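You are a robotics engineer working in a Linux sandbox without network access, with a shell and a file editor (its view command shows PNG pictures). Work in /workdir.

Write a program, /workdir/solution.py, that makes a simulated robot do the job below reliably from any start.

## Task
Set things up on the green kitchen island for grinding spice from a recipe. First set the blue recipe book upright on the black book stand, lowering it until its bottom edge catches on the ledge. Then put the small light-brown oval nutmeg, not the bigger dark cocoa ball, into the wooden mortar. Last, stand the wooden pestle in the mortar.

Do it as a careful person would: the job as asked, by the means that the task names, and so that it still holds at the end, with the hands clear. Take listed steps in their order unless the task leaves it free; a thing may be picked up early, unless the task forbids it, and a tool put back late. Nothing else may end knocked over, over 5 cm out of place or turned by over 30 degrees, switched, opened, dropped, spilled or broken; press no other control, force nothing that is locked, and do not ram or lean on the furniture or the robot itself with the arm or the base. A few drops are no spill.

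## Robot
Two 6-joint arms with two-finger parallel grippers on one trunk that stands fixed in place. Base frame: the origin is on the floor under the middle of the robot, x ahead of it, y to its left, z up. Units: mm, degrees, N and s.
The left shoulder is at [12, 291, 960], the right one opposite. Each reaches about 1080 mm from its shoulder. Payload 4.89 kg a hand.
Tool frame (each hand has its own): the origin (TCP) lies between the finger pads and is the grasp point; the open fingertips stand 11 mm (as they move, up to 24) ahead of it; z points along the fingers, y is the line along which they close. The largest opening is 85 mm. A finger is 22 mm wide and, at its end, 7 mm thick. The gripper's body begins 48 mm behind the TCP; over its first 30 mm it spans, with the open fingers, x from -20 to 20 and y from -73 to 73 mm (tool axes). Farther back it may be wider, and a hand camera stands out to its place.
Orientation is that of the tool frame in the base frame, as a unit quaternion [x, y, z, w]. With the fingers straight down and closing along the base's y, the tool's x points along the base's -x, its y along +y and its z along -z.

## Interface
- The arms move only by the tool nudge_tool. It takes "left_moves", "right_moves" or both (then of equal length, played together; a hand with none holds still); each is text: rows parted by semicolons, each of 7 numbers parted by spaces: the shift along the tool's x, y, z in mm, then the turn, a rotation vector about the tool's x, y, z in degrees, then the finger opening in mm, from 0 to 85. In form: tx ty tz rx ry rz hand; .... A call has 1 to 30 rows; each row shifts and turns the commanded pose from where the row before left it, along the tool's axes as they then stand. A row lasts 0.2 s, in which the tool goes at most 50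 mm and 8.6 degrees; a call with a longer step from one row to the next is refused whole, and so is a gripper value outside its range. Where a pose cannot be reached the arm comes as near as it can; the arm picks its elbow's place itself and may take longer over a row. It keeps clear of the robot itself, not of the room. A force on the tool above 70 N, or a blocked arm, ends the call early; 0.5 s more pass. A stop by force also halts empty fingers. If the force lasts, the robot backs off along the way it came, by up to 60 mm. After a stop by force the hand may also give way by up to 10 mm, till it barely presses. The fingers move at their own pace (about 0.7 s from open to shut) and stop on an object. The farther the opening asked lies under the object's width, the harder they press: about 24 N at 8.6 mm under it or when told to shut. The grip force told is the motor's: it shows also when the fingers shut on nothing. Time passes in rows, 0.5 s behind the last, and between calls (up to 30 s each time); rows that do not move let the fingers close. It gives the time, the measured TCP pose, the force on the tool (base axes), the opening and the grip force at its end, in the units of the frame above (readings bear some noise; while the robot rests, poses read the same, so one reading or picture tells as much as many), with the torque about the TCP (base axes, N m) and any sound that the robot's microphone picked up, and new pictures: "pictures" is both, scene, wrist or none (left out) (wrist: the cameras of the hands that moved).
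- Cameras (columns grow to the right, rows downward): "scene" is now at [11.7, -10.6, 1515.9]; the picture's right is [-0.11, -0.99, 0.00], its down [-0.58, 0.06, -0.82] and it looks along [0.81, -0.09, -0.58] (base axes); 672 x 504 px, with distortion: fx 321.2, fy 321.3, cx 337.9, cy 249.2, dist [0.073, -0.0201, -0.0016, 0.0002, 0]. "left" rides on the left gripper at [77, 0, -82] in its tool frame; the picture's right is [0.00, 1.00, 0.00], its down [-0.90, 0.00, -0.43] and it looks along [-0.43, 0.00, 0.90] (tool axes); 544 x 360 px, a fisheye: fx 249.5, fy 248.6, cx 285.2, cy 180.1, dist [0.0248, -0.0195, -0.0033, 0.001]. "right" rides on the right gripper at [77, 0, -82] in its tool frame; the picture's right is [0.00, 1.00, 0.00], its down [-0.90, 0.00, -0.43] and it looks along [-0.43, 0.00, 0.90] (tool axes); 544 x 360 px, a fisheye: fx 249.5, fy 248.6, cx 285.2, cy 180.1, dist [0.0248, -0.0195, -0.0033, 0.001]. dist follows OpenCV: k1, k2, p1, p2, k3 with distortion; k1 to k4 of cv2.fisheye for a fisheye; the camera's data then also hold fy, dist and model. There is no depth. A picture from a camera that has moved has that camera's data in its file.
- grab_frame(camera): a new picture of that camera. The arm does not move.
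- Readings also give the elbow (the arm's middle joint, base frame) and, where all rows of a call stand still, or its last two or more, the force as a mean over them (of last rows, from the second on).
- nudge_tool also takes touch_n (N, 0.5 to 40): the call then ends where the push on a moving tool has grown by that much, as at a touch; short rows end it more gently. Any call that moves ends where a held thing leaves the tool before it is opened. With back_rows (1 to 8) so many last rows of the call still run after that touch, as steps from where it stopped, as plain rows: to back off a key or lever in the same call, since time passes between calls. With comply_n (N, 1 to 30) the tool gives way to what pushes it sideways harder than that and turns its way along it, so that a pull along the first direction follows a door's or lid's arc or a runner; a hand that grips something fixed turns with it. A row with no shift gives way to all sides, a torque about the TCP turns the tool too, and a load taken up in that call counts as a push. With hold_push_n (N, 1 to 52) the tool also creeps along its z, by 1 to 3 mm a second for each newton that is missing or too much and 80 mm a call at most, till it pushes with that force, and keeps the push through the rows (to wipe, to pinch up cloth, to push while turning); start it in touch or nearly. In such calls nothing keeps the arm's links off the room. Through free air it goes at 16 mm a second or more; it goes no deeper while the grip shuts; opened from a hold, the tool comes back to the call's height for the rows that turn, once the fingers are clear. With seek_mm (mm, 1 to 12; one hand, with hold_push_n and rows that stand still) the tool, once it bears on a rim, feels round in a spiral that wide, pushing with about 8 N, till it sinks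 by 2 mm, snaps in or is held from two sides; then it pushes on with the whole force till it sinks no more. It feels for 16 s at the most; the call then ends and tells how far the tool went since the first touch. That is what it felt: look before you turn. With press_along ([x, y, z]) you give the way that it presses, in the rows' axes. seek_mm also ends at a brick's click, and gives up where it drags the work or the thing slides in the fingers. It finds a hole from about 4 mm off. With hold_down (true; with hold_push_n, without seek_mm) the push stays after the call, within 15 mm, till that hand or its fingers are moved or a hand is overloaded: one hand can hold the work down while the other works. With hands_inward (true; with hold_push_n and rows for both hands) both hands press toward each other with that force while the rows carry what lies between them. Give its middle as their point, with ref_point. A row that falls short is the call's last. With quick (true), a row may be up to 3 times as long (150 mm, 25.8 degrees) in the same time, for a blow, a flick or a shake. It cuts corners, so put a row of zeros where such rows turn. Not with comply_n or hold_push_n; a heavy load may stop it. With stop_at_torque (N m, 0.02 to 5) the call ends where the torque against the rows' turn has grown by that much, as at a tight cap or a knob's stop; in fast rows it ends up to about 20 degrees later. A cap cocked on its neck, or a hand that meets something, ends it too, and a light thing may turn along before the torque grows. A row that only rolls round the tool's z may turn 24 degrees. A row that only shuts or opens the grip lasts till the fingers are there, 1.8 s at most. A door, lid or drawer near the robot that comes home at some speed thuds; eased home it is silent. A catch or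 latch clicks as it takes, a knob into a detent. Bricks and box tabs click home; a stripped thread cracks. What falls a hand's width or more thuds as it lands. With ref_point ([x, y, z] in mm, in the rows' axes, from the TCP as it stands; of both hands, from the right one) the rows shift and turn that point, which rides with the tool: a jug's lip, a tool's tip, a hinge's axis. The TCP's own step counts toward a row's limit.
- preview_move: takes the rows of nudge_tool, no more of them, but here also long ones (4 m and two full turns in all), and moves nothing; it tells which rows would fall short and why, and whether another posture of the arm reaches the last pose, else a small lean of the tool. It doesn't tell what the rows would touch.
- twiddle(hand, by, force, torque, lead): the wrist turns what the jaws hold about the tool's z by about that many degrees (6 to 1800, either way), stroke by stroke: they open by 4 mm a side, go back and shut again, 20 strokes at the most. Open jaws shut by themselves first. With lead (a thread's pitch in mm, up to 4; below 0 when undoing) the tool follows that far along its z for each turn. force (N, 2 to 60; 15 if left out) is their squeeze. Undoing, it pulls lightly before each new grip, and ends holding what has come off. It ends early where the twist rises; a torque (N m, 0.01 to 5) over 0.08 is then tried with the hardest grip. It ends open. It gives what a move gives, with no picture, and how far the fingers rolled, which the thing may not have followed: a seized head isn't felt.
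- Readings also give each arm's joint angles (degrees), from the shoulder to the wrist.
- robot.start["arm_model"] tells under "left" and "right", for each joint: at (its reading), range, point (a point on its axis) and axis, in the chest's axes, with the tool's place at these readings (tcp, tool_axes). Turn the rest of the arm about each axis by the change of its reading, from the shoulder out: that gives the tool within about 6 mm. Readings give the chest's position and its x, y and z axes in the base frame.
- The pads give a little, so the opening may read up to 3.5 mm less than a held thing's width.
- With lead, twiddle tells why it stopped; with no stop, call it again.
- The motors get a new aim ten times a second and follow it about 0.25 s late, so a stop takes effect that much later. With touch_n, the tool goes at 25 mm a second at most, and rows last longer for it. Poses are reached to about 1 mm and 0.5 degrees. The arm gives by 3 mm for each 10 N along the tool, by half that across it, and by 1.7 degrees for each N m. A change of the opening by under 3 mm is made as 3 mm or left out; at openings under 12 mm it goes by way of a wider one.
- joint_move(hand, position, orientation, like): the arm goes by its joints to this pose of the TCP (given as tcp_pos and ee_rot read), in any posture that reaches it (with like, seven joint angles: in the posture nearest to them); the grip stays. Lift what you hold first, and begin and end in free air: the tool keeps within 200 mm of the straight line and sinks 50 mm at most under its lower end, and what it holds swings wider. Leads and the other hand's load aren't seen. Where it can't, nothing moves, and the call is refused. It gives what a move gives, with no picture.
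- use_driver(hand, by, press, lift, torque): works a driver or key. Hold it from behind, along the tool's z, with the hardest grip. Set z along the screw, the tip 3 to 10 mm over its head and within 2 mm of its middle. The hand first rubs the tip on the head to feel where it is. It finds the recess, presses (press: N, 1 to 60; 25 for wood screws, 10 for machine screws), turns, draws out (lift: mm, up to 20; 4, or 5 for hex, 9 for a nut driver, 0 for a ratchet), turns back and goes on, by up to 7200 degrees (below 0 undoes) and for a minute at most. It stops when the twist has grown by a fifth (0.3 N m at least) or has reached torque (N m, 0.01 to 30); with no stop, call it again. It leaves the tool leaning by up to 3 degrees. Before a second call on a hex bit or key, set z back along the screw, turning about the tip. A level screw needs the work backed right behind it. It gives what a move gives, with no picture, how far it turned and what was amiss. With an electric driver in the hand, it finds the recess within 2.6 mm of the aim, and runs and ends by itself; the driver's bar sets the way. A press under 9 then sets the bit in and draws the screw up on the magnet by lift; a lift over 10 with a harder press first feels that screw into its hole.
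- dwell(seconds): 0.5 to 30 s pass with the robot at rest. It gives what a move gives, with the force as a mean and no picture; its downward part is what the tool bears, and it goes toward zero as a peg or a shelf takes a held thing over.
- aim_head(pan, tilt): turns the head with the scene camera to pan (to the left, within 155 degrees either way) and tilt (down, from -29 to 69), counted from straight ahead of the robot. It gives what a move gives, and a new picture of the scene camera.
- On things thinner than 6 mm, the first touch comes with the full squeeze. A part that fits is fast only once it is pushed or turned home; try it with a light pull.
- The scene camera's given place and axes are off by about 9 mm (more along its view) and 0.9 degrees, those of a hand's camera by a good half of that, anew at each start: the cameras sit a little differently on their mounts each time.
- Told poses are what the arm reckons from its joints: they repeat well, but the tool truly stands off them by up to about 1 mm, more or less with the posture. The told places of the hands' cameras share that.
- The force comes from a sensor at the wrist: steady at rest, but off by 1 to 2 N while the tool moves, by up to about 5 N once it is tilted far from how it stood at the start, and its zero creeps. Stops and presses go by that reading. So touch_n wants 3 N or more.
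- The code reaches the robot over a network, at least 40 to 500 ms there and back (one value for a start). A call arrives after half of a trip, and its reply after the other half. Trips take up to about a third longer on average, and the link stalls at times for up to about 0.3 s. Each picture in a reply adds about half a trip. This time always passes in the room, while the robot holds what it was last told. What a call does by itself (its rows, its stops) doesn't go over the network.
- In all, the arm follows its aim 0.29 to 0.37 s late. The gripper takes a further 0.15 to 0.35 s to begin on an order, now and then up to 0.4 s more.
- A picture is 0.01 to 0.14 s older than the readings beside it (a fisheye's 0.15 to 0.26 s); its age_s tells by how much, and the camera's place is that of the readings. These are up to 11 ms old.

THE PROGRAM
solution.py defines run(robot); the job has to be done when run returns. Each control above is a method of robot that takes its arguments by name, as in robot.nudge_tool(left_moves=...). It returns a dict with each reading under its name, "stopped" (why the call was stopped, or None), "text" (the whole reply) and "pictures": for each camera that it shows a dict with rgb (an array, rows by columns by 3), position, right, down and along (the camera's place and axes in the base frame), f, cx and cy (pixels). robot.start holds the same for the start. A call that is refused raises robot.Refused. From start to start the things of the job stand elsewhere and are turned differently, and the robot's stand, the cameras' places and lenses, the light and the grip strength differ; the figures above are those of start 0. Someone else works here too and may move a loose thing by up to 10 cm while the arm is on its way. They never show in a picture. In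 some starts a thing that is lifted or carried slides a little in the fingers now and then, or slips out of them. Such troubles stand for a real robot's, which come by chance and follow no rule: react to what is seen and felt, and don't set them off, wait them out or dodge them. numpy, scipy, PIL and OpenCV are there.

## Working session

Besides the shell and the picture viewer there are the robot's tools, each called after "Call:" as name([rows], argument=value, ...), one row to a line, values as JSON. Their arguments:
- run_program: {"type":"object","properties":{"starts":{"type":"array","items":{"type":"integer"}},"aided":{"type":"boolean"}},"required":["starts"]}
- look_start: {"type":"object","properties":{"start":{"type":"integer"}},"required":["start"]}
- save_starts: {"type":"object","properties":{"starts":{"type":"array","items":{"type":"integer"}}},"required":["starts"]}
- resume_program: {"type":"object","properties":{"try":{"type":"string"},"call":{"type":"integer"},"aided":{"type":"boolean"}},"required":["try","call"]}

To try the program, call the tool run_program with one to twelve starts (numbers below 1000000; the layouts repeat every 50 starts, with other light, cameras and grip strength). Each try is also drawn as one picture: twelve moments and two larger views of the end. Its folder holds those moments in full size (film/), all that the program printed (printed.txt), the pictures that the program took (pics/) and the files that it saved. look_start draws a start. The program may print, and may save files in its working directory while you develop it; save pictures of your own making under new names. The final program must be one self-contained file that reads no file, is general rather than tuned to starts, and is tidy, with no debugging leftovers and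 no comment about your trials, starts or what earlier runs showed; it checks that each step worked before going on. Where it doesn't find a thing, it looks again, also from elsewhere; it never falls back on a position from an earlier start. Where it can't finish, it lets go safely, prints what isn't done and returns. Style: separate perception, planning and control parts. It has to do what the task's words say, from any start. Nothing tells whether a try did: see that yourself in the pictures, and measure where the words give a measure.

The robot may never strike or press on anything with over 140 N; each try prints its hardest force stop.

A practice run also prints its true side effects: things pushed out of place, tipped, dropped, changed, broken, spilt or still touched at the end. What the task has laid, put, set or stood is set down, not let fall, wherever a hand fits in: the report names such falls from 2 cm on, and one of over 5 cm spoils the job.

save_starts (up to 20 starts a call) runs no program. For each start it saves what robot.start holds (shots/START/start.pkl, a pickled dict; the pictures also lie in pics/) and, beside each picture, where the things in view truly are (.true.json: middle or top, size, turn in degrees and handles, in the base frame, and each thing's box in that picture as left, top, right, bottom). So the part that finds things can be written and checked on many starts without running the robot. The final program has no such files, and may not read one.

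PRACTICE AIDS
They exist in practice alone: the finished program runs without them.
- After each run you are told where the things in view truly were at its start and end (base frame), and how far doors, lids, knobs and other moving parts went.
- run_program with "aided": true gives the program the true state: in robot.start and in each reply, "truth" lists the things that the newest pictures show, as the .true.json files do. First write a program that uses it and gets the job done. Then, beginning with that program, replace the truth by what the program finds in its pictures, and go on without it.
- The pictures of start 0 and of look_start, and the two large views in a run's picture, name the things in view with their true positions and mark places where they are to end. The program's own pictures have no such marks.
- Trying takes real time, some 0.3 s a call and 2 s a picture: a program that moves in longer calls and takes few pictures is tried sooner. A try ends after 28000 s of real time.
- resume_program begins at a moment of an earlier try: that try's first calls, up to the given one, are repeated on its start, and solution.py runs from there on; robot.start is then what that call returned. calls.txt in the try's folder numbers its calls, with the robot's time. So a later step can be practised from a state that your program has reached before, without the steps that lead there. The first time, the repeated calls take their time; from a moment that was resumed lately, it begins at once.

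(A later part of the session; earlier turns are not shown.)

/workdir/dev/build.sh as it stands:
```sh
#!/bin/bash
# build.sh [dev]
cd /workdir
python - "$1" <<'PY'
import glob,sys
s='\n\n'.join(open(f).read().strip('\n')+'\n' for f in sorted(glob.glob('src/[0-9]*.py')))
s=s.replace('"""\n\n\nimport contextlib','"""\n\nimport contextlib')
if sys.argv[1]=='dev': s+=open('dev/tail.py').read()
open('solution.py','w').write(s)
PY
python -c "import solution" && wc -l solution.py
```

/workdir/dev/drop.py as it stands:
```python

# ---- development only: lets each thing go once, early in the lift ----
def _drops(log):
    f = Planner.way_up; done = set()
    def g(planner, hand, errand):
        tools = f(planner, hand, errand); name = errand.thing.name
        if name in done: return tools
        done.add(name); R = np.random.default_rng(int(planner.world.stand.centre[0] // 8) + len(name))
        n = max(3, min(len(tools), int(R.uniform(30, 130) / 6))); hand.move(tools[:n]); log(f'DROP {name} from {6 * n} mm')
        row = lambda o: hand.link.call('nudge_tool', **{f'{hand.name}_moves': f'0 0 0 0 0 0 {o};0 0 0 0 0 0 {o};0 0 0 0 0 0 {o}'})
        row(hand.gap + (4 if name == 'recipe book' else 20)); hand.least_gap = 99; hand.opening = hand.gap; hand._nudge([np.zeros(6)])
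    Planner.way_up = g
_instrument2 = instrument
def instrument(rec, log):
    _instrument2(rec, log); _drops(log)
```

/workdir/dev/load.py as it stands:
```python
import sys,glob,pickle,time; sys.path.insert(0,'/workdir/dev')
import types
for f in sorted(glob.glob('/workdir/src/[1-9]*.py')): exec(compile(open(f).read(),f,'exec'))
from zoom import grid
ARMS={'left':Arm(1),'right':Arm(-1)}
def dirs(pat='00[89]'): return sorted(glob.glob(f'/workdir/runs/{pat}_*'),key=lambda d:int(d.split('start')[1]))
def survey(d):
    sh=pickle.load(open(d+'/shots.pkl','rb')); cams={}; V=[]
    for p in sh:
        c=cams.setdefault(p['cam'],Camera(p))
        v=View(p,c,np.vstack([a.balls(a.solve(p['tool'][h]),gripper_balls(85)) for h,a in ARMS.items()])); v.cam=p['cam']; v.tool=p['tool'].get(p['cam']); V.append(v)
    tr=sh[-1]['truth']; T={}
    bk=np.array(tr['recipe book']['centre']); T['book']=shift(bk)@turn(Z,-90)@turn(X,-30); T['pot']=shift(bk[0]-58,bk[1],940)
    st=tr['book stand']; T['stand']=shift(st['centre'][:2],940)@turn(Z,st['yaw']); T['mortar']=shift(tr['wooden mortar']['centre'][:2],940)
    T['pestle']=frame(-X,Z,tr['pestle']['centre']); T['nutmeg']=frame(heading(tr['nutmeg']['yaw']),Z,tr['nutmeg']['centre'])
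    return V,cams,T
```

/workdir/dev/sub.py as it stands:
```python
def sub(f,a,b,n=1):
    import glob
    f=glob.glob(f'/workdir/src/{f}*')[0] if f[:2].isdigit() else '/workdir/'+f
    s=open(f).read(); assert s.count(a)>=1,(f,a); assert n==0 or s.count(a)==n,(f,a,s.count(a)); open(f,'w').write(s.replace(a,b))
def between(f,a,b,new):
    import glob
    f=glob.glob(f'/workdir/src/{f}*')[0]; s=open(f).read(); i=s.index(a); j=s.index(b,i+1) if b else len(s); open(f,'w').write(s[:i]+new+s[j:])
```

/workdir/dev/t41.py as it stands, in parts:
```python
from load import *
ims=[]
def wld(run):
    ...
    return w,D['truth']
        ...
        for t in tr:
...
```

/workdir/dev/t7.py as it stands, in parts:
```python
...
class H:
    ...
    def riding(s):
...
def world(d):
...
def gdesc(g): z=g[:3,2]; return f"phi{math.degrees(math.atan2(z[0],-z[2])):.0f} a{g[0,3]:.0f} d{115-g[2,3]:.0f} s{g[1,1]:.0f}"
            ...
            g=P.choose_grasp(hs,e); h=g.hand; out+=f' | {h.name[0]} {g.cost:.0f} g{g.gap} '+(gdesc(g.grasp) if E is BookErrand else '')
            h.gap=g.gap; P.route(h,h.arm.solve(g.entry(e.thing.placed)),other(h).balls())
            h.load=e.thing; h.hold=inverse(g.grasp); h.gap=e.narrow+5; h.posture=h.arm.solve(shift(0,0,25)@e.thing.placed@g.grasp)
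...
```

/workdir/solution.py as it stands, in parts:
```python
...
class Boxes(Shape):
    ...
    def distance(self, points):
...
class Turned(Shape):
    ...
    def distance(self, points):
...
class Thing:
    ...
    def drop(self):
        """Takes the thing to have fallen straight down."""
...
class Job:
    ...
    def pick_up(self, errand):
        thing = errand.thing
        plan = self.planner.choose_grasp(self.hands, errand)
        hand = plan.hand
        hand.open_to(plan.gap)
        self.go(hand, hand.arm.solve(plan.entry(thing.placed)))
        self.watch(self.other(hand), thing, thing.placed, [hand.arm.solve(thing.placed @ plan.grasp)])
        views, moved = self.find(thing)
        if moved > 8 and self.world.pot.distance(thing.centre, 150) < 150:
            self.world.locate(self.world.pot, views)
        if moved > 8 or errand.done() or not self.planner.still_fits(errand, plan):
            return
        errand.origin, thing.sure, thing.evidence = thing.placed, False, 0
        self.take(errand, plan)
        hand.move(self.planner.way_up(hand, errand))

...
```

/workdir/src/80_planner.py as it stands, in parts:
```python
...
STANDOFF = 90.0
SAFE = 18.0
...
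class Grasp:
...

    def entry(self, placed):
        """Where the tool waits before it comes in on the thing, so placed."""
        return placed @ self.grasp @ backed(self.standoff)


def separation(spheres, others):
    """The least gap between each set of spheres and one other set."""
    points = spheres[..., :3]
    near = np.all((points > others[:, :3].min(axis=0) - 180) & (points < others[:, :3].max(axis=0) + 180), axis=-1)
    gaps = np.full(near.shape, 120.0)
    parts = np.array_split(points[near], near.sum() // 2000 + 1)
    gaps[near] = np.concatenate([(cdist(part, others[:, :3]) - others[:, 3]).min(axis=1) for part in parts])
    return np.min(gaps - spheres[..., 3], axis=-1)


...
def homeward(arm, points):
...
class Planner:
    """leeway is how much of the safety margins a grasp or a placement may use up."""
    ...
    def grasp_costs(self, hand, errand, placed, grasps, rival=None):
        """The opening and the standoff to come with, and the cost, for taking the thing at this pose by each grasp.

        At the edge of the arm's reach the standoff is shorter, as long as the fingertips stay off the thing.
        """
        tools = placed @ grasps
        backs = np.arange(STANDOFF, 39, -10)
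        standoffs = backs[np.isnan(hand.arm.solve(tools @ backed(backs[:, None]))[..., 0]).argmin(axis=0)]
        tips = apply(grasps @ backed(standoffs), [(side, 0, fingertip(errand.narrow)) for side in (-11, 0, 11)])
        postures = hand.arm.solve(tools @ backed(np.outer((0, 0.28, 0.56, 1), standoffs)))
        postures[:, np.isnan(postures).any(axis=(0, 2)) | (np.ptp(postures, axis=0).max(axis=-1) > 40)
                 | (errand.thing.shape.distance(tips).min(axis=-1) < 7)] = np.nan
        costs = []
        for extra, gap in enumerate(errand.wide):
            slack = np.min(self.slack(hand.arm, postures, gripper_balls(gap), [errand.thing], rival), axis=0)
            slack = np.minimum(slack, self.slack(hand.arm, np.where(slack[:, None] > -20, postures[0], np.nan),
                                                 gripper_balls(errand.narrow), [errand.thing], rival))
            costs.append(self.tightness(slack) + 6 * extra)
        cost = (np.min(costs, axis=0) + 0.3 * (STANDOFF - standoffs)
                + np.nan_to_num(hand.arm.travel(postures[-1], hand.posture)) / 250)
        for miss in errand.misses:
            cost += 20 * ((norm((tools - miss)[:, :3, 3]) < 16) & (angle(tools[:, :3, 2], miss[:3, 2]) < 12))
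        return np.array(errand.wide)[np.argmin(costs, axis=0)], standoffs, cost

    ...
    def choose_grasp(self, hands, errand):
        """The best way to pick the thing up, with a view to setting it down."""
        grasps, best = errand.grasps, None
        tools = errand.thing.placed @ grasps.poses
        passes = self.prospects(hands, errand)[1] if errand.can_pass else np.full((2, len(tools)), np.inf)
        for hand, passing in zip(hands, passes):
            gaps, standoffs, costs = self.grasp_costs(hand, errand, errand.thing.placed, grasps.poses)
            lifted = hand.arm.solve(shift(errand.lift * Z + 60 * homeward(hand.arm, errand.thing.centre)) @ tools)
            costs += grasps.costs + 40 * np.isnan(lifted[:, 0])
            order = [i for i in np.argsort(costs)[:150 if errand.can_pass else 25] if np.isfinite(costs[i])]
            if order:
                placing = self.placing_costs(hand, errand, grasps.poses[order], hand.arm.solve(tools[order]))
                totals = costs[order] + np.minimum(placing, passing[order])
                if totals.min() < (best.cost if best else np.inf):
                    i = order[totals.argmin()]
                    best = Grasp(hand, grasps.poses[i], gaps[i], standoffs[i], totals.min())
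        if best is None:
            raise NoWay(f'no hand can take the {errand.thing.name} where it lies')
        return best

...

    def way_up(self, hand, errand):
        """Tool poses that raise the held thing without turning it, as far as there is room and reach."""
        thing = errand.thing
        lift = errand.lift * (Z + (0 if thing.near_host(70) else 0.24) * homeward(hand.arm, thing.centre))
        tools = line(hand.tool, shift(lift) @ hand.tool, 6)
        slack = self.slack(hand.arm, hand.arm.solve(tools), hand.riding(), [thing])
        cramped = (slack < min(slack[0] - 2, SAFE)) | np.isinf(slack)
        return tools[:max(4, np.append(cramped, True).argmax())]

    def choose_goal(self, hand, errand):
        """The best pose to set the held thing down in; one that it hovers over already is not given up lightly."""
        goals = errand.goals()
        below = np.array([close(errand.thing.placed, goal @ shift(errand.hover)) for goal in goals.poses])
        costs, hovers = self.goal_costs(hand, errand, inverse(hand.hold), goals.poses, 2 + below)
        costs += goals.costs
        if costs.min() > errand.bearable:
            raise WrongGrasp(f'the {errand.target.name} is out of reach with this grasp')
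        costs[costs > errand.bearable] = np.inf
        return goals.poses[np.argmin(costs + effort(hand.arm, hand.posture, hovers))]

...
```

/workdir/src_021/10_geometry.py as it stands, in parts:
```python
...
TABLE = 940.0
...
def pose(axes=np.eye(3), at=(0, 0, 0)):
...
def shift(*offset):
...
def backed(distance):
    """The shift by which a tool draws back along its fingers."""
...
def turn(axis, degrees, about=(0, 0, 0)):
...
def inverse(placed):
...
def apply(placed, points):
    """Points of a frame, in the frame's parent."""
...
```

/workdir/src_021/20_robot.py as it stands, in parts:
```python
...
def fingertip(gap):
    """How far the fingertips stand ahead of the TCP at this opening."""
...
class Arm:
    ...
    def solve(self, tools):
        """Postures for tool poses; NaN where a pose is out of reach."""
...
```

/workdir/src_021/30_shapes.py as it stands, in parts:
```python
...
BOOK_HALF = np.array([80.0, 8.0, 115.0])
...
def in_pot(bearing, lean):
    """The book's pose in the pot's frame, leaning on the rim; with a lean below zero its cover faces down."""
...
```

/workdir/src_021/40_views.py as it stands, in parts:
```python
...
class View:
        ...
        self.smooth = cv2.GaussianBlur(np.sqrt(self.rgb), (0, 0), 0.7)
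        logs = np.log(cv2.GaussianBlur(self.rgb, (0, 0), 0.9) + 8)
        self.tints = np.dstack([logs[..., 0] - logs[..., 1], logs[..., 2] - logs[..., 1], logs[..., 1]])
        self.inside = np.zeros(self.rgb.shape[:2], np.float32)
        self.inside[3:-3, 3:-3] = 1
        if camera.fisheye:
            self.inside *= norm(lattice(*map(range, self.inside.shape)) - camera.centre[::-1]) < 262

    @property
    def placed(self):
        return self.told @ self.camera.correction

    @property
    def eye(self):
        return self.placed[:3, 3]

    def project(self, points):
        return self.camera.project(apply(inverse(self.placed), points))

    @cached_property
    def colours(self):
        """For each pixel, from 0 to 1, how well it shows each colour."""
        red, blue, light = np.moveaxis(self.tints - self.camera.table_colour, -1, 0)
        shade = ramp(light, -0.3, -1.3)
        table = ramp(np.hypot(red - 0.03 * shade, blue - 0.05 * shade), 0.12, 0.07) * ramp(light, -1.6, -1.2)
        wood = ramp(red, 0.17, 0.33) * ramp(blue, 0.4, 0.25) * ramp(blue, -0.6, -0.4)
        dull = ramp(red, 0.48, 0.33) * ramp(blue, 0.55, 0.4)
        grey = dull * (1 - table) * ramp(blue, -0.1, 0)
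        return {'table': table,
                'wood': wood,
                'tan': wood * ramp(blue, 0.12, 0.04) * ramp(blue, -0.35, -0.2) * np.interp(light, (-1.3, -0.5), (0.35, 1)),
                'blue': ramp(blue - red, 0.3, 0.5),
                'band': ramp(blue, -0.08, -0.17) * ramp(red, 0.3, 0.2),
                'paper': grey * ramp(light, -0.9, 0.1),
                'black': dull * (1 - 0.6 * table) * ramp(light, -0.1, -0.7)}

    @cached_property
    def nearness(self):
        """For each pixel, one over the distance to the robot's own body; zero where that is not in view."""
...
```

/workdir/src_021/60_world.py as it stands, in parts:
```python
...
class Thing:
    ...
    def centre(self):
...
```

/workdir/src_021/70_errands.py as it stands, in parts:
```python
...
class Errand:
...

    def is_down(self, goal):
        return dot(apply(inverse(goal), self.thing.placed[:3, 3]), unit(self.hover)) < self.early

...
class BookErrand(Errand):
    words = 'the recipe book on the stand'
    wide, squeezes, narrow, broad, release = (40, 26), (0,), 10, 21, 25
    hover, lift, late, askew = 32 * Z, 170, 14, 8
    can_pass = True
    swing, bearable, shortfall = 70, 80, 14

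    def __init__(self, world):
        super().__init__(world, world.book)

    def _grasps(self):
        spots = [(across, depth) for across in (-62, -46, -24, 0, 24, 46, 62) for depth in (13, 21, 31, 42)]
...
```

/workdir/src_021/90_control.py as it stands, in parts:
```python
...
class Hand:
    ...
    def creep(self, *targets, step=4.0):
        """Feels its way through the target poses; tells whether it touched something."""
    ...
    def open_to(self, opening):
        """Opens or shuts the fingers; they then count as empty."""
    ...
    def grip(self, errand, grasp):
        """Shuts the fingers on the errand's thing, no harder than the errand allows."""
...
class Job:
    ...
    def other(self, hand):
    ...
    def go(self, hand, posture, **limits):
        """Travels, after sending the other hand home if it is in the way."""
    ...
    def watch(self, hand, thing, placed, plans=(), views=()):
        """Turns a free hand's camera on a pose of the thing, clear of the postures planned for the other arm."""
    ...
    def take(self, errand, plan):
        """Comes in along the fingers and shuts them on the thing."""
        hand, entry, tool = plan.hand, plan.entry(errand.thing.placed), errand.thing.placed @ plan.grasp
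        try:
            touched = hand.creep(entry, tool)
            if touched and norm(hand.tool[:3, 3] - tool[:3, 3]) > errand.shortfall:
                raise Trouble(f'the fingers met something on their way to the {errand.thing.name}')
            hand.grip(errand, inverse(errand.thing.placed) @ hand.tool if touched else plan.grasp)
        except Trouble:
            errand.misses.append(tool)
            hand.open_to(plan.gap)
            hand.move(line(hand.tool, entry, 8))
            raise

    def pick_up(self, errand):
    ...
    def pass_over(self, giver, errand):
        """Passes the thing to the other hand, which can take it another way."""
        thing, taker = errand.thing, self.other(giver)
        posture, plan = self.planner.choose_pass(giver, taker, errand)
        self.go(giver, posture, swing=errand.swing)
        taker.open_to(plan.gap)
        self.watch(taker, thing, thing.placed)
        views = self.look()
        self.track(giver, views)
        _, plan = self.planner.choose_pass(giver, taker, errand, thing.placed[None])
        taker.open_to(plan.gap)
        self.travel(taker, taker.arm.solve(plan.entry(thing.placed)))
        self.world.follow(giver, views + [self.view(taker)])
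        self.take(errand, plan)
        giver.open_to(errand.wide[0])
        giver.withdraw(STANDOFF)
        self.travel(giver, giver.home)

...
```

View /workdir/runs/022_start114/film.png

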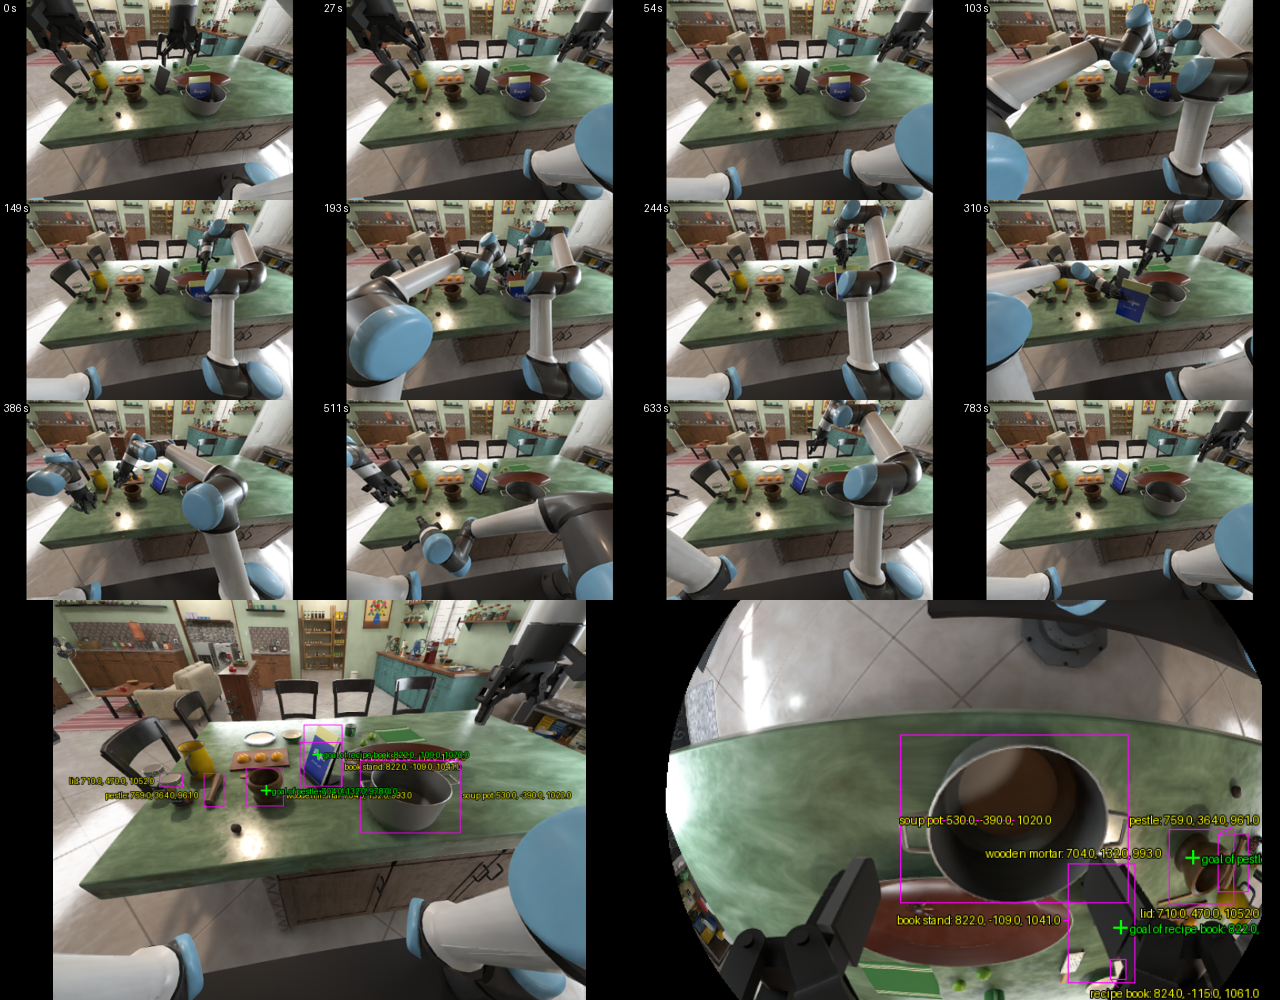

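```bash
cd /workdir/dev; python - <<'EOF'
from sub import *
sub('70','''    def is_down(self, goal):''','''    def way_in(self, placed, grasps):
        """The tool poses at which the fingers have come in on the thing, so placed, and those at which they shut."""
        return placed @ grasps, placed @ grasps

    def is_down(self, goal):''')
sub('70','''    wide, squeezes, narrow, broad, release = (40, 26), (0,), 10, 21, 25
''','''    squeezes, narrow, broad, release = (0,), 10, 21, 25
''')
sub('70','''    @property
    def early(self):
        """If the book keeps''','''    @property
    def sunk(self):
        """Whether the book stands on its bottom edge, but leans too far for the fingers to get under it."""
        return abs(self.thing.placed[2, 1]) > 0.58 and apply(self.thing.placed, -BOOK_HALF * Z)[2] < TABLE + 25

    @property
    def wide(self):
        return (40,) if self.sunk else (40, 26)

    def way_in(self, placed, grasps):
        """A sunk book is caught behind its top edge with one fingertip, and tipped up before the fingers shut."""
        if not self.sunk:
            return super().way_in(placed, grasps)
        under = -np.sign(placed[2, 1])
        edge = BOOK_HALF * (0, under, 1)
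        raised = placed @ turn(X, 20 * under, about=edge * (1, 1, -1))
        tips = apply(grasps, [(side, 0, fingertip(self.wide[0])) for side in (-11, 11)])[..., 2].min(axis=-1)
        catching = pose(at=np.multiply.outer(edge[2] - 13 - tips, Z) - 8 * under * Y) @ grasps
        return shift(apply(placed, edge) - apply(raised, edge)) @ raised @ catching, raised @ grasps

    @property
    def early(self):
        """If the book keeps''')
between('80','    def entry(self, placed):','def separation','''    def way_in(self, errand):
        """The tool poses at which the hand waits, at which the fingers have come in, and at which they shut."""
        reached, tool = errand.way_in(errand.thing.placed, self.grasp)
        return np.array([reached @ backed(self.standoff), reached, tool])


''')
sub('80','''        tools = placed @ grasps
        backs = np.arange(STANDOFF, 39, -10)
        standoffs = backs[np.isnan(hand.arm.solve(tools @ backed(backs[:, None]))[..., 0]).argmin(axis=0)]
        tips = apply(grasps @ backed(standoffs), [(side, 0, fingertip(errand.narrow)) for side in (-11, 0, 11)])
        postures = hand.arm.solve(tools @ backed(np.outer((0, 0.28, 0.56, 1), standoffs)))
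''','''        reached, tools = errand.way_in(placed, grasps)
        backs = np.arange(STANDOFF, 39, -10)
        standoffs = backs[np.isnan(hand.arm.solve(reached @ backed(backs[:, None]))[..., 0]).argmin(axis=0)]
        stages = np.vstack([[tools], reached @ backed(np.outer((0, 0.28, 0.56, 1), standoffs))])
        tips = apply(inverse(placed) @ stages[-1], [(side, 0, fingertip(errand.narrow)) for side in (-11, 0, 11)])
        postures = hand.arm.solve(stages)
''')
sub('80','''        tools = errand.thing.placed @ grasps.poses
        passes''','''        _, tools = errand.way_in(errand.thing.placed, grasps.poses)
        passes''')
between('80','    def way_up(self','    def choose_goal','''    def way_up(self, hand, errand):
        """Tool poses that raise the held thing without turning it, as far as there is room and reach."""
        slants = Z + np.outer((0.24, 0, -0.24), homeward(hand.arm, errand.thing.centre))
        tools = pose(at=slants[:, None] * np.arange(6, errand.lift, 6)[:, None]) @ hand.tool
        slack = self.slack(hand.arm, hand.arm.solve(tools), hand.riding(), [errand.thing])
        steps = np.cumprod(slack > min(slack[:, 0].max() - 2, SAFE), axis=1).sum(axis=1)
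        return tools[steps.argmax(), :max(4, steps.max())]

''')
sub('90','''        hand, entry, tool = plan.hand, plan.entry(errand.thing.placed), errand.thing.placed @ plan.grasp
        try:
            touched = hand.creep(entry, tool)
''','''        hand, (entry, reached, tool) = plan.hand, plan.way_in(errand)
        try:
            touched = hand.creep(entry, reached, tool)
''')
sub('90',"hand.grip(errand, inverse(errand.thing.placed) @ hand.tool if touched else plan.grasp)","hand.grip(errand, plan.grasp @ inverse(tool) @ hand.tool if touched else plan.grasp)")
sub('90','''        hand.open_to(plan.gap)
        self.go(hand, hand.arm.solve(plan.entry(thing.placed)))
        self.watch(self.other(hand), thing, thing.placed, [hand.arm.solve(thing.placed @ plan.grasp)])
''','''        waiting, *coming = hand.arm.solve(plan.way_in(errand))
        hand.open_to(plan.gap)
        self.go(hand, waiting)
        self.watch(self.other(hand), thing, thing.placed, coming)
''')
sub('90',"taker.arm.solve(plan.entry(thing.placed))","taker.arm.solve(plan.way_in(errand)[0])")
sub('dev/t7.py',"g.entry(e.thing.placed)","g.way_in(e)[0]")
EOF
grep -n "entry(" *.py | head; cat > t53.py <<'EOF'
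from t41 import *
from t7 import H,gdesc
for run in sys.argv[1:]:
  w,tr=wld(run); print(run,w.pot.centre.round())
  for b,l in ((-90,42),(-75,42),(-105,42),(90,-42),(0,42),(180,-42),(-90,36)):
    w.book.placed=w.pot.placed@in_pot(b,l); P=Planner(w); e=BookErrand(w); hs=[H('left'),H('right')]; out='none'; t=time.time()
    for P.leeway in (0,3,6,9,12):
        try: g=P.choose_grasp(hs,e)
        except NoWay: continue
        h=g.hand; W=g.way_in(e); h.gap=16; h.load=w.book; h.hold=inverse(g.grasp); h.tool=W[2]; w.book.placed=W[2]@h.hold; U=P.way_up(h,e)
        out=f'lw{P.leeway} {g.hand.name} {g.cost:.0f} {gdesc(g.grasp)} so{g.standoff} g{g.gap} {W[1][:3,3].round()} {W[2][:3,3].round()} up{(U[-1]-W[2])[:3,3].round()}'; break
    print(b,l,out,f'{time.time()-t:.0f}s',flush=True)
EOF
python t53.py 016_start4 016_start7 2>&1 | tail -20; ls -d ../runs/01[678]_* | tr '\n' ' ' | sed 's/..\/runs\///g'
```

```text
Traceback (most recent call last):
  File "/workdir/dev/t53.py", line 4, in <module>
    w,tr=wld(run); print(run,w.pot.centre.round())
         ~~~^^^^^
  File "/workdir/dev/t41.py", line 4, in wld
    w=World(); D=pickle.load(open(f'/workdir/runs/{run}/world.pkl','rb')); w.clutter.full=D['full']; w.clutter.top=D['top']
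                             ~~~~^^^^^^^^^^^^^^^^^^^^^^^^^^^^^^^^^^^^^^^
FileNotFoundError: [Errno 2] No such file or directory: '/workdir/runs/016_start4/world.pkl'
016_start0 016_start10 016_start11 016_start12 016_start13 016_start14 016_start17 016_start18 016_start2 016_start5 016_start8 016_start9 017_start16 017_start19 017_start20 017_start21 017_start22 017_start23 017_start24 017_start25 017_start26 017_start27 017_start28 017_start29 018_start15 018_start21 018_start30 018_start31 018_start32 018_start33 018_start34 018_start35 018_start36 018_start37 018_start38 018_start39 
```

```bash
cd /workdir/dev; python t53.py 016_start9 016_start11 018_start36 017_start20 2>&1 | tail -40
```

```text
016_start9 [ 629. -341. 1020.]
-90 42 lw0 right 47 phi30 a24 d21 s1 so40.0 g40 [ 724. -365. 1133.] [ 651. -365. 1141.] up[  0.   0. 144.] 2s
-75 42 lw0 left 34 phi45 a-24 d21 s1 so90.0 g40 [ 714. -293. 1131.] [ 644. -312. 1141.] up[ 0.  0. 96.] 2s
-105 42 lw0 right 71 phi-60 a62 d42 s1 so90.0 g40 [ 703. -425. 1129.] [ 626. -404. 1122.] up[  0.   0. 168.] 2s
90 -42 lw0 right 24 phi30 a0 d31 s1 so90.0 g40 [ 535. -341. 1133.] [ 612. -341. 1132.] up[-40.  -5. 168.] 3s
0 42 lw0 right 23 phi30 a0 d31 s1 so90.0 g40 [ 629. -247. 1133.] [ 629. -323. 1132.] up[  0.   0. 168.] 2s
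180 -42 lw0 right 23 phi30 a0 d31 s1 so90.0 g40 [ 629. -435. 1133.] [ 629. -358. 1132.] up[  0.   0. 168.] 2s
-90 36 lw0 left 36 phi60 a-62 d31 s1 so90.0 g40 [ 729. -279. 1142.] [ 654. -279. 1138.] up[  0.   0. 168.] 2s
016_start11 [ 630. -291. 1020.]
-90 42 lw0 right 61 phi-60 a62 d21 s-1 so90.0 g40 [ 723. -353. 1128.] [ 651. -353. 1141.] up[  0.   0. 168.] 2s
-75 42 lw0 left 71 phi45 a-24 d21 s1 so90.0 g40 [ 714. -243. 1131.] [ 644. -262. 1141.] up[  0.   0. 150.] 2s
-105 42 lw0 right 24 phi-30 a0 d31 s-1 so90.0 g40 [ 721. -315. 1132.] [ 647. -295. 1132.] up[  0.   0. 168.] 2s
90 -42 lw0 right 24 phi-30 a0 d31 s-1 so90.0 g40 [ 536. -291. 1132.] [ 612. -291. 1132.] up[-39.  -9. 168.] 2s
0 42 lw0 right 38 phi-15 a24 d21 s1 so70.0 g40 [ 654. -197. 1132.] [ 654. -269. 1141.] up[  0.   0. 126.] 2s
180 -42 lw0 right 24 phi-15 a0 d31 s1 so90.0 g40 [ 630. -385. 1132.] [ 630. -309. 1132.] up[  0.   0. 168.] 2s
-90 36 lw0 right 42 phi-60 a46 d21 s-1 so90.0 g40 [ 730. -337. 1142.] [ 658. -337. 1147.] up[-39.  -9. 168.] 2s
018_start36 [ 631. -391. 1021.]
-90 42 lw0 left 63 phi64 a-68 d31 s-1 so90.0 g40 [ 723. -323. 1128.] [ 649. -323. 1132.] up[  0.   0. 150.] 1s
-75 42 lw0 left 37 phi45 a-62 d42 s1 so90.0 g40 [ 706. -307. 1131.] [ 628. -328. 1122.] up[  0.   0. 114.] 1s
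-105 42 lw0 right 72 phi-45 a24 d21 s-1 so90.0 g40 [ 715. -439. 1131.] [ 646. -420. 1141.] up[  0.   0. 168.] 1s
90 -42 lw0 left 36 phi60 a-62 d42 s-1 so90.0 g40 [ 539. -329. 1129.] [ 618. -329. 1122.] up[  0.   0. 168.] 1s
0 42 lw0 left 39 phi45 a-62 d42 s1 so90.0 g40 [ 569. -298. 1131.] [ 569. -378. 1122.] up[-23.  33. 168.] 2s
180 -42 lw0 right 64 phi-15 a24 d31 s1 so90.0 g40 [ 655. -485. 1132.] [ 655. -409. 1132.] up[  0.   0. 168.] 2s
-90 36 lw0 left 33 phi75 a-62 d31 s-1 so90.0 g40 [ 730. -329. 1138.] [ 656. -329. 1138.] up[  0.   0. 168.] 2s
017_start20 [ 580. -289. 1020.]
-90 42 lw0 right 34 phi-45 a0 d21 s-1 so90.0 g40 [ 674. -289. 1131.] [ 601. -289. 1141.] up[  0.   0. 168.] 2s
-75 42 lw0 left 73 phi45 a-24 d21 s1 so90.0 g40 [ 664. -242. 1131.] [ 594. -261. 1141.] up[  0.   0. 168.] 2s
-105 42 lw0 right 30 phi-30 a24 d21 s-1 so90.0 g40 [ 665. -337. 1132.] [ 594. -318. 1141.] up[  0.   0. 168.] 2s
90 -42 lw0 right 32 phi-30 a24 d21 s-1 so90.0 g40 [ 486. -313. 1132.] [ 559. -313. 1141.] up[-39. -10. 168.] 2s
0 42 lw0 right 42 phi-30 a24 d21 s1 so50.0 g40 [ 604. -195. 1132.] [ 604. -268. 1141.] up[  0.   0. 108.] 2s
180 -42 lw0 right 30 phi-30 a24 d21 s1 so90.0 g40 [ 604. -383. 1132.] [ 604. -311. 1141.] up[  0.   0. 150.] 2s
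-90 36 lw0 right 30 phi-30 a24 d21 s-1 so90.0 g40 [ 681. -313. 1146.] [ 608. -313. 1147.] up[-39. -10. 168.] 2s
```

```bash
cd /workdir/dev; python - <<'EOF'
from sub import *
sub('90',"if moved > 8 and self.world.pot.distance(thing.centre, 150) < 150:","if (moved > 8 or errand.origin is not None) and self.world.pot.distance(thing.centre, 150) < 150:")
sub('dev/drop.py',"int(R.uniform(30, 130) / 6)","int(R.uniform(*{'nutmeg': (30, 70), 'pestle': (60, 130)}.get(name, (60, 165))) / 6)")
EOF
cd ..; dev/build.sh dev; cat dev/drop.py >> solution.py; python -c "import solution"
```

```text
1956 solution.py
```

Call:
run_program(starts=[101,104,107,109,120,136,111,131], aided=true)

```text
start 101: the program ran to its end; ended at 413 s after 161 calls; force stops 0; side effects: none; picture: runs/023_start101/film.png
truly, at the start (base frame, mm): recipe book middle [638.0, -340.0, 1048.0], turned -90.0 degrees; book stand middle [848.0, 0.0, 1041.0], turned -155.0 degrees; nutmeg middle [613.0, -27.0, 950.0], turned -88.0 degrees; wooden mortar middle [742.0, 206.0, 993.0], turned 90.0 degrees; pestle middle [809.0, 414.0, 961.0], turned -180.0 degrees
truly, at the end (base frame, mm): recipe book middle [846.0, -3.0, 1060.0], turned -156.0 degrees; book stand middle [848.0, 1.0, 1041.0], turned -156.0 degrees; nutmeg middle [747.0, 176.0, 990.0], turned -97.0 degrees; wooden mortar middle [742.0, 206.0, 993.0], turned 90.0 degrees; pestle middle [748.0, 228.0, 1075.0], turned 38.0 degrees; soup pot middle [580.0, -340.0, 1020.0], turned 90.0 degrees
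truly, parts that move: left island drawer slides from 0 (shut) to 343 (open) mm: 0 at the start, 0 to 0 on the way, 0 at the end
37 Trying again: the recipe book slipped out of the fingers.
46 Trying again: the fingers met something on their way to the recipe book.
55 Trying again: the fingers met something on their way to the recipe book.
95 Trying again: the nutmeg slipped out of the fingers.
134 Trying again: the pestle slipped out of the fingers.
t413 calls162 real797 cpu61 mem412

start 104: the program ran to its end; ended at 568 s after 202 calls; force stops 0; side effects: none; picture: runs/023_start104/film.png
truly, at the start (base frame, mm): recipe book middle [688.0, -340.0, 1048.0], turned -90.0 degrees; book stand middle [879.0, -11.0, 1041.0], turned 32.0 degrees; nutmeg middle [705.0, 169.0, 950.0], turned -143.0 degrees; wooden mortar middle [839.0, 262.0, 993.0], turned 66.0 degrees; pestle middle [859.0, 414.0, 961.0], turned -180.0 degrees
truly, at the end (base frame, mm): recipe book middle [877.0, -9.0, 1059.0], turned 32.0 degrees; book stand middle [879.0, -10.0, 1041.0], turned 32.0 degrees; nutmeg middle [831.0, 238.0, 989.0], turned -74.0 degrees; wooden mortar middle [839.0, 262.0, 993.0], turned 66.0 degrees; pestle middle [834.0, 283.0, 1075.0], turned 22.0 degrees; soup pot middle [630.0, -340.0, 1020.0], turned 90.0 degrees
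truly, parts that move: left island drawer slides from 0 (shut) to 343 (open) mm: 0 at the start, 0 to 0 on the way, 0 at the end
37 Trying again: the recipe book slipped out of the fingers.
84 Trying again: the nutmeg slipped out of the fingers.
162 Trying again: the pestle slipped out of the fingers.
173 Trying again: the pestle slipped out of the fingers.
t568 calls203 real1133 cpu88 mem379

start 107: the program ran to its end; ended at 370 s after 148 calls; force stops 0; side effects: none; picture: runs/023_start107/film.png
truly, at the start (base frame, mm): recipe book middle [688.0, -290.0, 1048.0], turned -90.0 degrees; book stand middle [853.0, 61.0, 1041.0], turned -37.0 degrees; nutmeg middle [689.0, 247.0, 950.0], turned 44.0 degrees; wooden mortar middle [848.0, 285.0, 993.0], turned -73.0 degrees; pestle middle [859.0, 464.0, 961.0], turned -180.0 degrees
truly, at the end (base frame, mm): recipe book middle [850.0, 77.0, 1062.0], turned -38.0 degrees; book stand middle [853.0, 62.0, 1041.0], turned -38.0 degrees; nutmeg middle [833.0, 297.0, 989.0], turned 116.0 degrees; wooden mortar middle [846.0, 286.0, 993.0], turned -73.0 degrees; pestle middle [847.0, 264.0, 1075.0], turned -118.0 degrees; soup pot middle [630.0, -289.0, 1020.0], turned 90.0 degrees
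truly, parts that move: left island drawer slides from 0 (shut) to 343 (open) mm: 0 at the start, 0 to 0 on the way, 0 at the end
37 Trying again: the recipe book slipped out of the fingers.
79 Trying again: the nutmeg slipped out of the fingers.
119 Trying again: the pestle slipped out of the fingers.
t370 calls149 real786 cpu50 mem370

start 109: the program ran to its end; ended at 437 s after 148 calls; force stops 0; side effects: none; picture: runs/023_start109/film.png
truly, at the start (base frame, mm): recipe book middle [688.0, -340.0, 1048.0], turned -90.0 degrees; book stand middle [846.0, 3.0, 1041.0], turned 33.0 degrees; nutmeg middle [704.0, 375.0, 950.0], turned -54.0 degrees; wooden mortar middle [844.0, 297.0, 993.0], turned -91.0 degrees; pestle middle [859.0, 413.0, 961.0], turned -180.0 degrees
truly, at the end (base frame, mm): recipe book middle [841.0, 3.0, 1059.0], turned 34.0 degrees; book stand middle [846.0, 3.0, 1041.0], turned 34.0 degrees; nutmeg middle [842.0, 321.0, 989.0], turned -71.0 degrees; wooden mortar middle [844.0, 297.0, 993.0], turned -91.0 degrees; pestle middle [856.0, 278.0, 1075.0], turned -134.0 degrees; soup pot middle [631.0, -340.0, 1020.0], turned 90.0 degrees
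37 Trying again: the recipe book slipped out of the fingers.
79 Trying again: the nutmeg slipped out of the fingers.
118 Trying again: the pestle slipped out of the fingers.
t436 calls149 real871 cpu61 mem388

start 120: the program ran to its end; ended at 467 s after 164 calls; force stops 0; side effects: none; picture: runs/023_start120/film.png
truly, at the start (base frame, mm): recipe book middle [638.0, -290.0, 1048.0], turned -90.0 degrees; book stand middle [908.0, 15.0, 1041.0], turned 142.0 degrees; nutmeg middle [619.0, 423.0, 950.0], turned -157.0 degrees; wooden mortar middle [761.0, 232.0, 993.0], turned 70.0 degrees; pestle middle [809.0, 464.0, 961.0], turned -180.0 degrees
truly, at the end (base frame, mm): recipe book middle [905.0, 14.0, 1059.0], turned 142.0 degrees; book stand middle [908.0, 15.0, 1041.0], turned 142.0 degrees; nutmeg middle [764.0, 211.0, 990.0], turned -95.0 degrees; wooden mortar middle [761.0, 232.0, 993.0], turned 70.0 degrees; pestle middle [769.0, 253.0, 1075.0], turned 22.0 degrees; soup pot middle [580.0, -290.0, 1020.0], turned 90.0 degrees; cocoa ball middle [570.0, 330.0, 956.0], turned 90.0 degrees
truly, parts that move: left island drawer slides from 0 (shut) to 343 (open) mm: 0 at the start, 0 to 0 on the way, 0 at the end
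37 Trying again: the recipe book slipped out of the fingers.
46 Trying again: the fingers met something on their way to the recipe book.
54 Trying again: the fingers met something on their way to the recipe book.
96 Trying again: the nutmeg slipped out of the fingers.
135 Trying again: the pestle slipped out of the fingers.
t467 calls165 real877 cpu58 mem412

start 136: the program ran to its end; ended at 688 s after 239 calls; force stops 0; side effects: nutmeg was let fall 5 cm into its place; picture: runs/023_start136/film.png
truly, at the start (base frame, mm): recipe book middle [688.0, -390.0, 1048.0], turned -90.0 degrees; book stand middle [842.0, -99.0, 1041.0], turned -78.0 degrees; nutmeg middle [647.0, -134.0, 950.0], turned -132.0 degrees; wooden mortar middle [788.0, 167.0, 993.0], turned 108.0 degrees; pestle middle [859.0, 363.0, 961.0], turned -180.0 degrees
truly, at the end (base frame, mm): recipe book middle [847.0, -96.0, 1060.0], turned -78.0 degrees; book stand middle [843.0, -99.0, 1041.0], turned -78.0 degrees; wooden mortar middle [788.0, 167.0, 993.0], turned 108.0 degrees; pestle middle [768.0, 164.0, 1075.0], turned 55.0 degrees; soup pot middle [630.0, -390.0, 1020.0], turned 90.0 degrees
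truly, parts that move: left island drawer slides from 0 (shut) to 343 (open) mm: 0 at the start, 0 to 0 on the way, 0 at the end
37 Trying again: the recipe book slipped out of the fingers.
91 Trying again: the nutmeg slipped out of the fingers.
97 Trying again: no hand can take the nutmeg where it lies.
106 Trying again: no hand can take the nutmeg where it lies.
142 Trying again: the nutmeg did not come down on the mortar as it should.
151 Trying again: the nutmeg did not come down on the mortar as it should.
159 Trying again: the nutmeg did not come down on the mortar as it should.
169 Trying again: the nutmeg slipped out of the fingers.
182 Trying again: the pestle slipped out of the fingers.
t688 calls240 real1341 cpu108 mem367

start 111: the program ran to its end; ended at 419 s after 162 calls; force stops 0; side effects: none; picture: runs/023_start111/film.png
truly, at the start (base frame, mm): recipe book middle [688.0, -290.0, 1048.0], turned -90.0 degrees; book stand middle [850.0, 50.0, 1041.0], turned 168.0 degrees; nutmeg middle [626.0, 5.0, 950.0], turned 49.0 degrees; wooden mortar middle [831.0, 278.0, 993.0], turned 73.0 degrees; pestle middle [859.0, 463.0, 961.0], turned -180.0 degrees
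truly, at the end (base frame, mm): recipe book middle [847.0, 45.0, 1060.0], turned 168.0 degrees; book stand middle [850.0, 49.0, 1041.0], turned 168.0 degrees; nutmeg middle [834.0, 258.0, 990.0], turned 96.0 degrees; wooden mortar middle [831.0, 278.0, 993.0], turned 73.0 degrees; pestle middle [838.0, 298.0, 1075.0], turned 24.0 degrees; soup pot middle [630.0, -290.0, 1020.0], turned 90.0 degrees
truly, parts that move: left island drawer slides from 0 (shut) to 343 (open) mm: 0 at the start, 0 to 0 on the way, 0 at the end
37 Trying again: the recipe book slipped out of the fingers.
46 Trying again: the fingers met something on their way to the recipe book.
88 Trying again: the nutmeg slipped out of the fingers.
134 Trying again: the pestle slipped out of the fingers.
t418 calls163 real846 cpu74 mem418

start 131: the program ran to its end; ended at 443 s after 159 calls; force stops 0; side effects: none; picture: runs/023_start131/film.png
truly, at the start (base frame, mm): recipe book middle [588.0, -290.0, 1048.0], turned -90.0 degrees; book stand middle [821.0, 46.0, 1041.0], turned 171.0 degrees; nutmeg middle [414.0, 46.0, 950.0], turned -68.0 degrees; wooden mortar middle [665.0, 294.0, 993.0], turned -43.0 degrees; pestle middle [759.0, 463.0, 961.0], turned -180.0 degrees; soup pot middle [530.0, -290.0, 1020.0], turned 90.0 degrees
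truly, at the end (base frame, mm): recipe book middle [819.0, 41.0, 1060.0], turned 171.0 degrees; book stand middle [821.0, 45.0, 1041.0], turned 171.0 degrees; nutmeg middle [636.0, 303.0, 988.0], turned 3.0 degrees; wooden mortar middle [665.0, 294.0, 993.0], turned -43.0 degrees; pestle middle [684.0, 282.0, 1075.0], turned -90.0 degrees; soup pot middle [530.0, -290.0, 1020.0], turned 90.0 degrees; cocoa ball middle [520.0, 330.0, 956.0], turned 90.0 degrees; lid middle [710.0, 570.0, 1052.0], turned -100.0 degrees
truly, parts that move: left island drawer slides from 0 (shut) to 343 (open) mm: 0 at the start, 0 to 0 on the way, 0 at the end
37 Trying again: the recipe book slipped out of the fingers.
85 Trying again: the nutmeg slipped out of the fingers.
126 Trying again: the pestle slipped out of the fingers.
t443 calls160 real900 cpu61 mem436
```

```bash
cd /workdir; rm -rf src_023; cp -r src src_023; f(){ awk -v a=$2 -v b=$3 '$1>=a && $1<=b' runs/$1/log.txt | cut -c1-165 | grep -v "PICK_UP\|^      " | sed 's/recipe //; s/  */ /g; s/stopped in row/STOP/; s/(.* hand): the force.*//; s/ pep.*//'; }; f 023_start101 39 64 | grep "grasp\|T \[\|PRINT\|locate\|g0.00"; echo; f 023_start120 39 62 | grep "grasp\|T \[\|PRINT\|g0.00"; echo; f 023_start111 39 55 | grep "grasp\|T \[\|PRINT\|g0.00"; echo;  f 023_start136 88 172 | grep -v " [lr] [0-9]* \[.*g85\|goal\|SET_D" | tail -42
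```

```text
 39 105 locate book v2 True [0.83/248] err[ 2 0 -1] true[ 605 -339 1034] yaw-89.0 tilt25 up41
 39 105 grasp right cost37 gap40 so90 at[ 0 0 94] z[-0.71 0. -0.71] phi-45 s-1
 44 115 locate book v2 True [0.77/271] err[ 2 1 -1] true[ 605 -339 1034] yaw-89.0 tilt25 up42
 44 115 locate pot v2 True [0.53/146 s0.52/146] up0
 45 123 r 30T [ 663 -337 1132] g40.0/40.3 0.3N F[-0.5, -1.9, -0.7] STOP 30 
 46 127 PRINT Trying again: the fingers met something on their way to the book.
 48 127 locate book v2 True [0.77/270] err[ 1 1 -1] true[ 606 -340 1034] yaw-91.0 tilt24 up42
 48 127 grasp right cost40 gap40 so90 at[24 0 94] z[-0.71 0. -0.71] phi-45 s-1
 52 136 locate book v2 True [0.79/251] err[ 1 1 -1] true[ 606 -340 1034] yaw-91.0 tilt24 up42
 52 136 locate pot v2 False [0.38/162 s0.39/163] up0
 53 145 r 30T [ 656 -364 1132] g40.0/40.3 0.3N F[0.4, -1.0, -0.8] 
 54 148 r 13T [ 623 -363 1137] g40.0/40.3 0.4N F[0.3, -1.7, 0.1] STOP 10 
 55 152 PRINT Trying again: the fingers met something on their way to the book.
 57 152 locate book v2 True [0.76/238] err[2 0 0] true[ 604 -342 1034] yaw-97.0 tilt24 up41
 57 152 grasp right cost28 gap40 so90 at[ 0 0 94] z[-0.5 0. -0.87] phi-30 s-1
 61 160 locate book v2 True [0.78/276] err[2 0 0] true[ 604 -342 1034] yaw-97.0 tilt24 up41
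 61 160 locate pot v2 False [0.35/148 s0.35/148] up0
 62 168 r 30T [ 654 -347 1134] g40.0/40.3 0.6N F[2.0, -1.2, 0.1] 
 63 172 r 13T [ 605 -342 1140] g40.0/40.3 0.2N F[1.1, -1.8, 0.3] 
 64 173 r 1 [ 605 -342 1140] g0.00/16.0 41.7N F[1.0, -1.1, 0.6] 

 39 112 grasp right cost31 gap40 so90 at[ 0 0 94] z[-0.71 0. -0.71] phi-45 s-1
 45 131 r 30T [ 667 -282 1134] g40.0/41.0 0.5N F[5.1, 0.3, -2.4] STOP 29 
 46 135 PRINT Trying again: the fingers met something on their way to the book.
 48 135 grasp right cost36 gap40 so90 at[24 0 94] z[-0.71 0. -0.71] phi-45 s-1
 53 153 r 30T [ 664 -308 1133] g40.0/41.0 0.6N F[5.0, 0.1, -2.1] STOP 30 
 54 157 PRINT Trying again: the fingers met something on their way to the book.
 56 157 grasp right cost49 gap40 so90 at[46 0 94] z[-0.71 0. -0.71] phi-45 s-1
 61 176 r 30T [ 658 -333 1134] g40.0/41.0 0.0N F[6.8, 0.8, -1.9] 
 62 179 r 13T [ 616 -335 1139] g40.0/41.0 0.0N F[4.9, 0.5, -2.1] STOP 13 

 39 100 grasp right cost28 gap40 so90 at[ 0 0 84] z[-0.5 0. -0.87] phi-30 s-1
 45 119 r 30T [ 712 -330 1131] g40.0/40.2 0.6N F[-0.5, -0.9, -0.3] STOP 29 
 46 123 PRINT Trying again: the fingers met something on their way to the book.
 48 123 grasp right cost31 gap40 so90 at[24 0 84] z[-0.5 0. -0.87] phi-30 s-1
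 53 137 r 30T [ 686 -346 1132] g40.0/40.2 1.0N F[-0.1, -0.8, -0.2] 
 54 141 r 14T [ 639 -320 1130] g40.0/40.2 0.5N F[-0.5, -1.2, 0.4] 
 55 142 r 1 [ 640 -320 1131] g0.00/16.1 37.5N F[1.5, -1.7, 0.6] 

125 385 r 25T [ 707 -211 967] g46.0/46.4 0.2N F[-0.2, 0.2, 0.4] 
126 387 r 1 [ 707 -211 967] g24.0/24.4 0.0N F[-0.5, 0.2, 0.5] 
127 388 r 1 [ 707 -211 967] g20.5/21.1 1.9N F[-0.4, 0.1, 0.2] 
128 390 r 1 [ 707 -211 967] g17.5/20.4 9.2N F[-0.4, 0.0, 0.6] 
129 394 r 18 [ 707 -211 1064] g17.5/20.4 9.5N F[-0.4, 0.7, -0.6] 
130 399 l 21 [ 400 450 1350] g40.0/40.0 0.1N F[-0.1, 0.2, 0.4] 
131 406 r 30 [ 784 46 1136] g17.5/20.4 8.6N F[-1.6, 0.0, -0.5] 
132 407 r 2 [ 785 45 1136] g17.5/20.4 8.6N F[-1.8, -0.3, -1.2] 
133 414 l 25 [ 720 391 1283] g40.0/40.0 0.0N F[-0.1, -0.8, -0.2] 
135 414 locate mortar v2 True [0.79/141] err[0 0 0] true[788 167 993] yaw108.0 tilt0 up0
136 418 r 12 [ 787 163 1107] g17.5/19.9 6.5N F[-2.0, -0.8, -0.4] 
138 418 locate mortar v2 True [0.65/173] err[ 0 -1 0] true[788 167 993] yaw108.0 tilt0 up0
139 424 r 22T [ 793 157 1024] g17.5/19.9 6.9N F[-1.8, 1.3, 0.3] STOP 22 
141 424 locate mortar v2 True [0.55/169 s0.55/168] err[ 0 -1 0] true[788 167 993] yaw108.0 tilt0 up0
142 430 r 13 [ 786 161 1107] g17.5/19.9 7.2N F[-2.2, -0.3, -1.2] 
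142 430 PRINT Trying again: the nutmeg did not come down on the mortar as it should.
143 432 r 3 [ 786 161 1107] g17.5/19.9 7.1N F[-2.0, -0.1, -1.1] 
144 434 l 5 [ 720 390 1284] g40.0/40.0 0.0N F[0.2, -0.9, -0.2] 
146 434 locate mortar v2 True [0.65/174] err[ 0 -2 0] true[788 167 993] yaw108.0 tilt0 up0
147 440 r 22T [ 793 158 1023] g17.5/19.9 7.0N F[-2.5, 0.5, 0.8] 
148 442 r 9T [ 793 158 1023] g17.5/19.9 7.0N F[-1.1, 1.2, 0.6] STOP 3 
150 442 locate mortar v2 True [0.56/168 s0.56/168] err[ 0 -2 0] true[788 167 993] yaw108.0 tilt0 up0
151 448 r 13 [ 786 160 1107] g17.5/19.9 7.5N F[-2.3, -0.3, -0.9] 
151 448 PRINT Trying again: the nutmeg did not come down on the mortar as it should.
152 449 r 3 [ 786 160 1107] g17.5/19.9 6.9N F[-2.5, -0.3, -1.3] 
153 452 l 5 [ 720 389 1285] g40.0/40.0 0.0N F[0.1, -0.8, -0.3] 
155 452 locate mortar v2 True [0.63/175] err[ 0 -2 0] true[788 167 993] yaw108.0 tilt0 up0
156 458 r 22T [ 793 157 1024] g17.5/19.9 6.2N F[-2.0, -0.1, 0.2] STOP 22 
158 458 locate mortar v2 True [0.56/168 s0.57/167] err[ 0 -2 0] true[788 167 993] yaw108.0 tilt0 up0
159 464 r 13 [ 785 160 1106] g17.5/19.9 7.0N F[-2.3, -0.1, -1.6] 
159 464 PRINT Trying again: the nutmeg did not come down on the mortar as it should.
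160 466 r 3 [ 785 160 1106] g17.5/19.9 6.8N F[-2.1, 0.0, -1.5] 
161 468 l 5 [ 720 389 1285] g40.0/40.0 0.0N F[-0.2, -0.8, 0.0] 
163 468 locate mortar v2 True [0.65/173] err[ 0 -2 0] true[788 167 993] yaw108.0 tilt0 up0
164 474 r 23T [ 794 157 1024] g17.5/19.9 7.0N F[-1.9, 0.2, 0.0] 
165 476 r 9T [ 794 157 1023] g17.5/19.9 6.7N F[-2.1, 0.7, 0.1] STOP 3 
167 476 locate mortar v2 True [0.55/170 s0.55/168] err[ 0 -2 0] true[788 167 993] yaw108.0 tilt0 up0
168 481 r 13 [ 787 159 1082] g17.5/17.2 0.1N F[-2.2, 0.3, -1.0] STOP 8 (right hand): the held thing left the tool; the commanded pose is now the mea
169 483 PRINT Trying again: the nutmeg slipped out of the fingers.
171 483 locate nutmeg v2 True [0.00/0 s0.00/46 0.49/19] err[-8 -1 6] true[798 188 985] yaw-180.0 tilt36 up90
171 483 grasp left cost13 gap50 so90 at[ 9 -2 24] z[-0.85 0.15 -0.5 ] phi-60 s1
172 487 l 1 [ 720 389 1285] g50.0/49.9 0.0N F[-0.5, -0.6, -0.4] 
```

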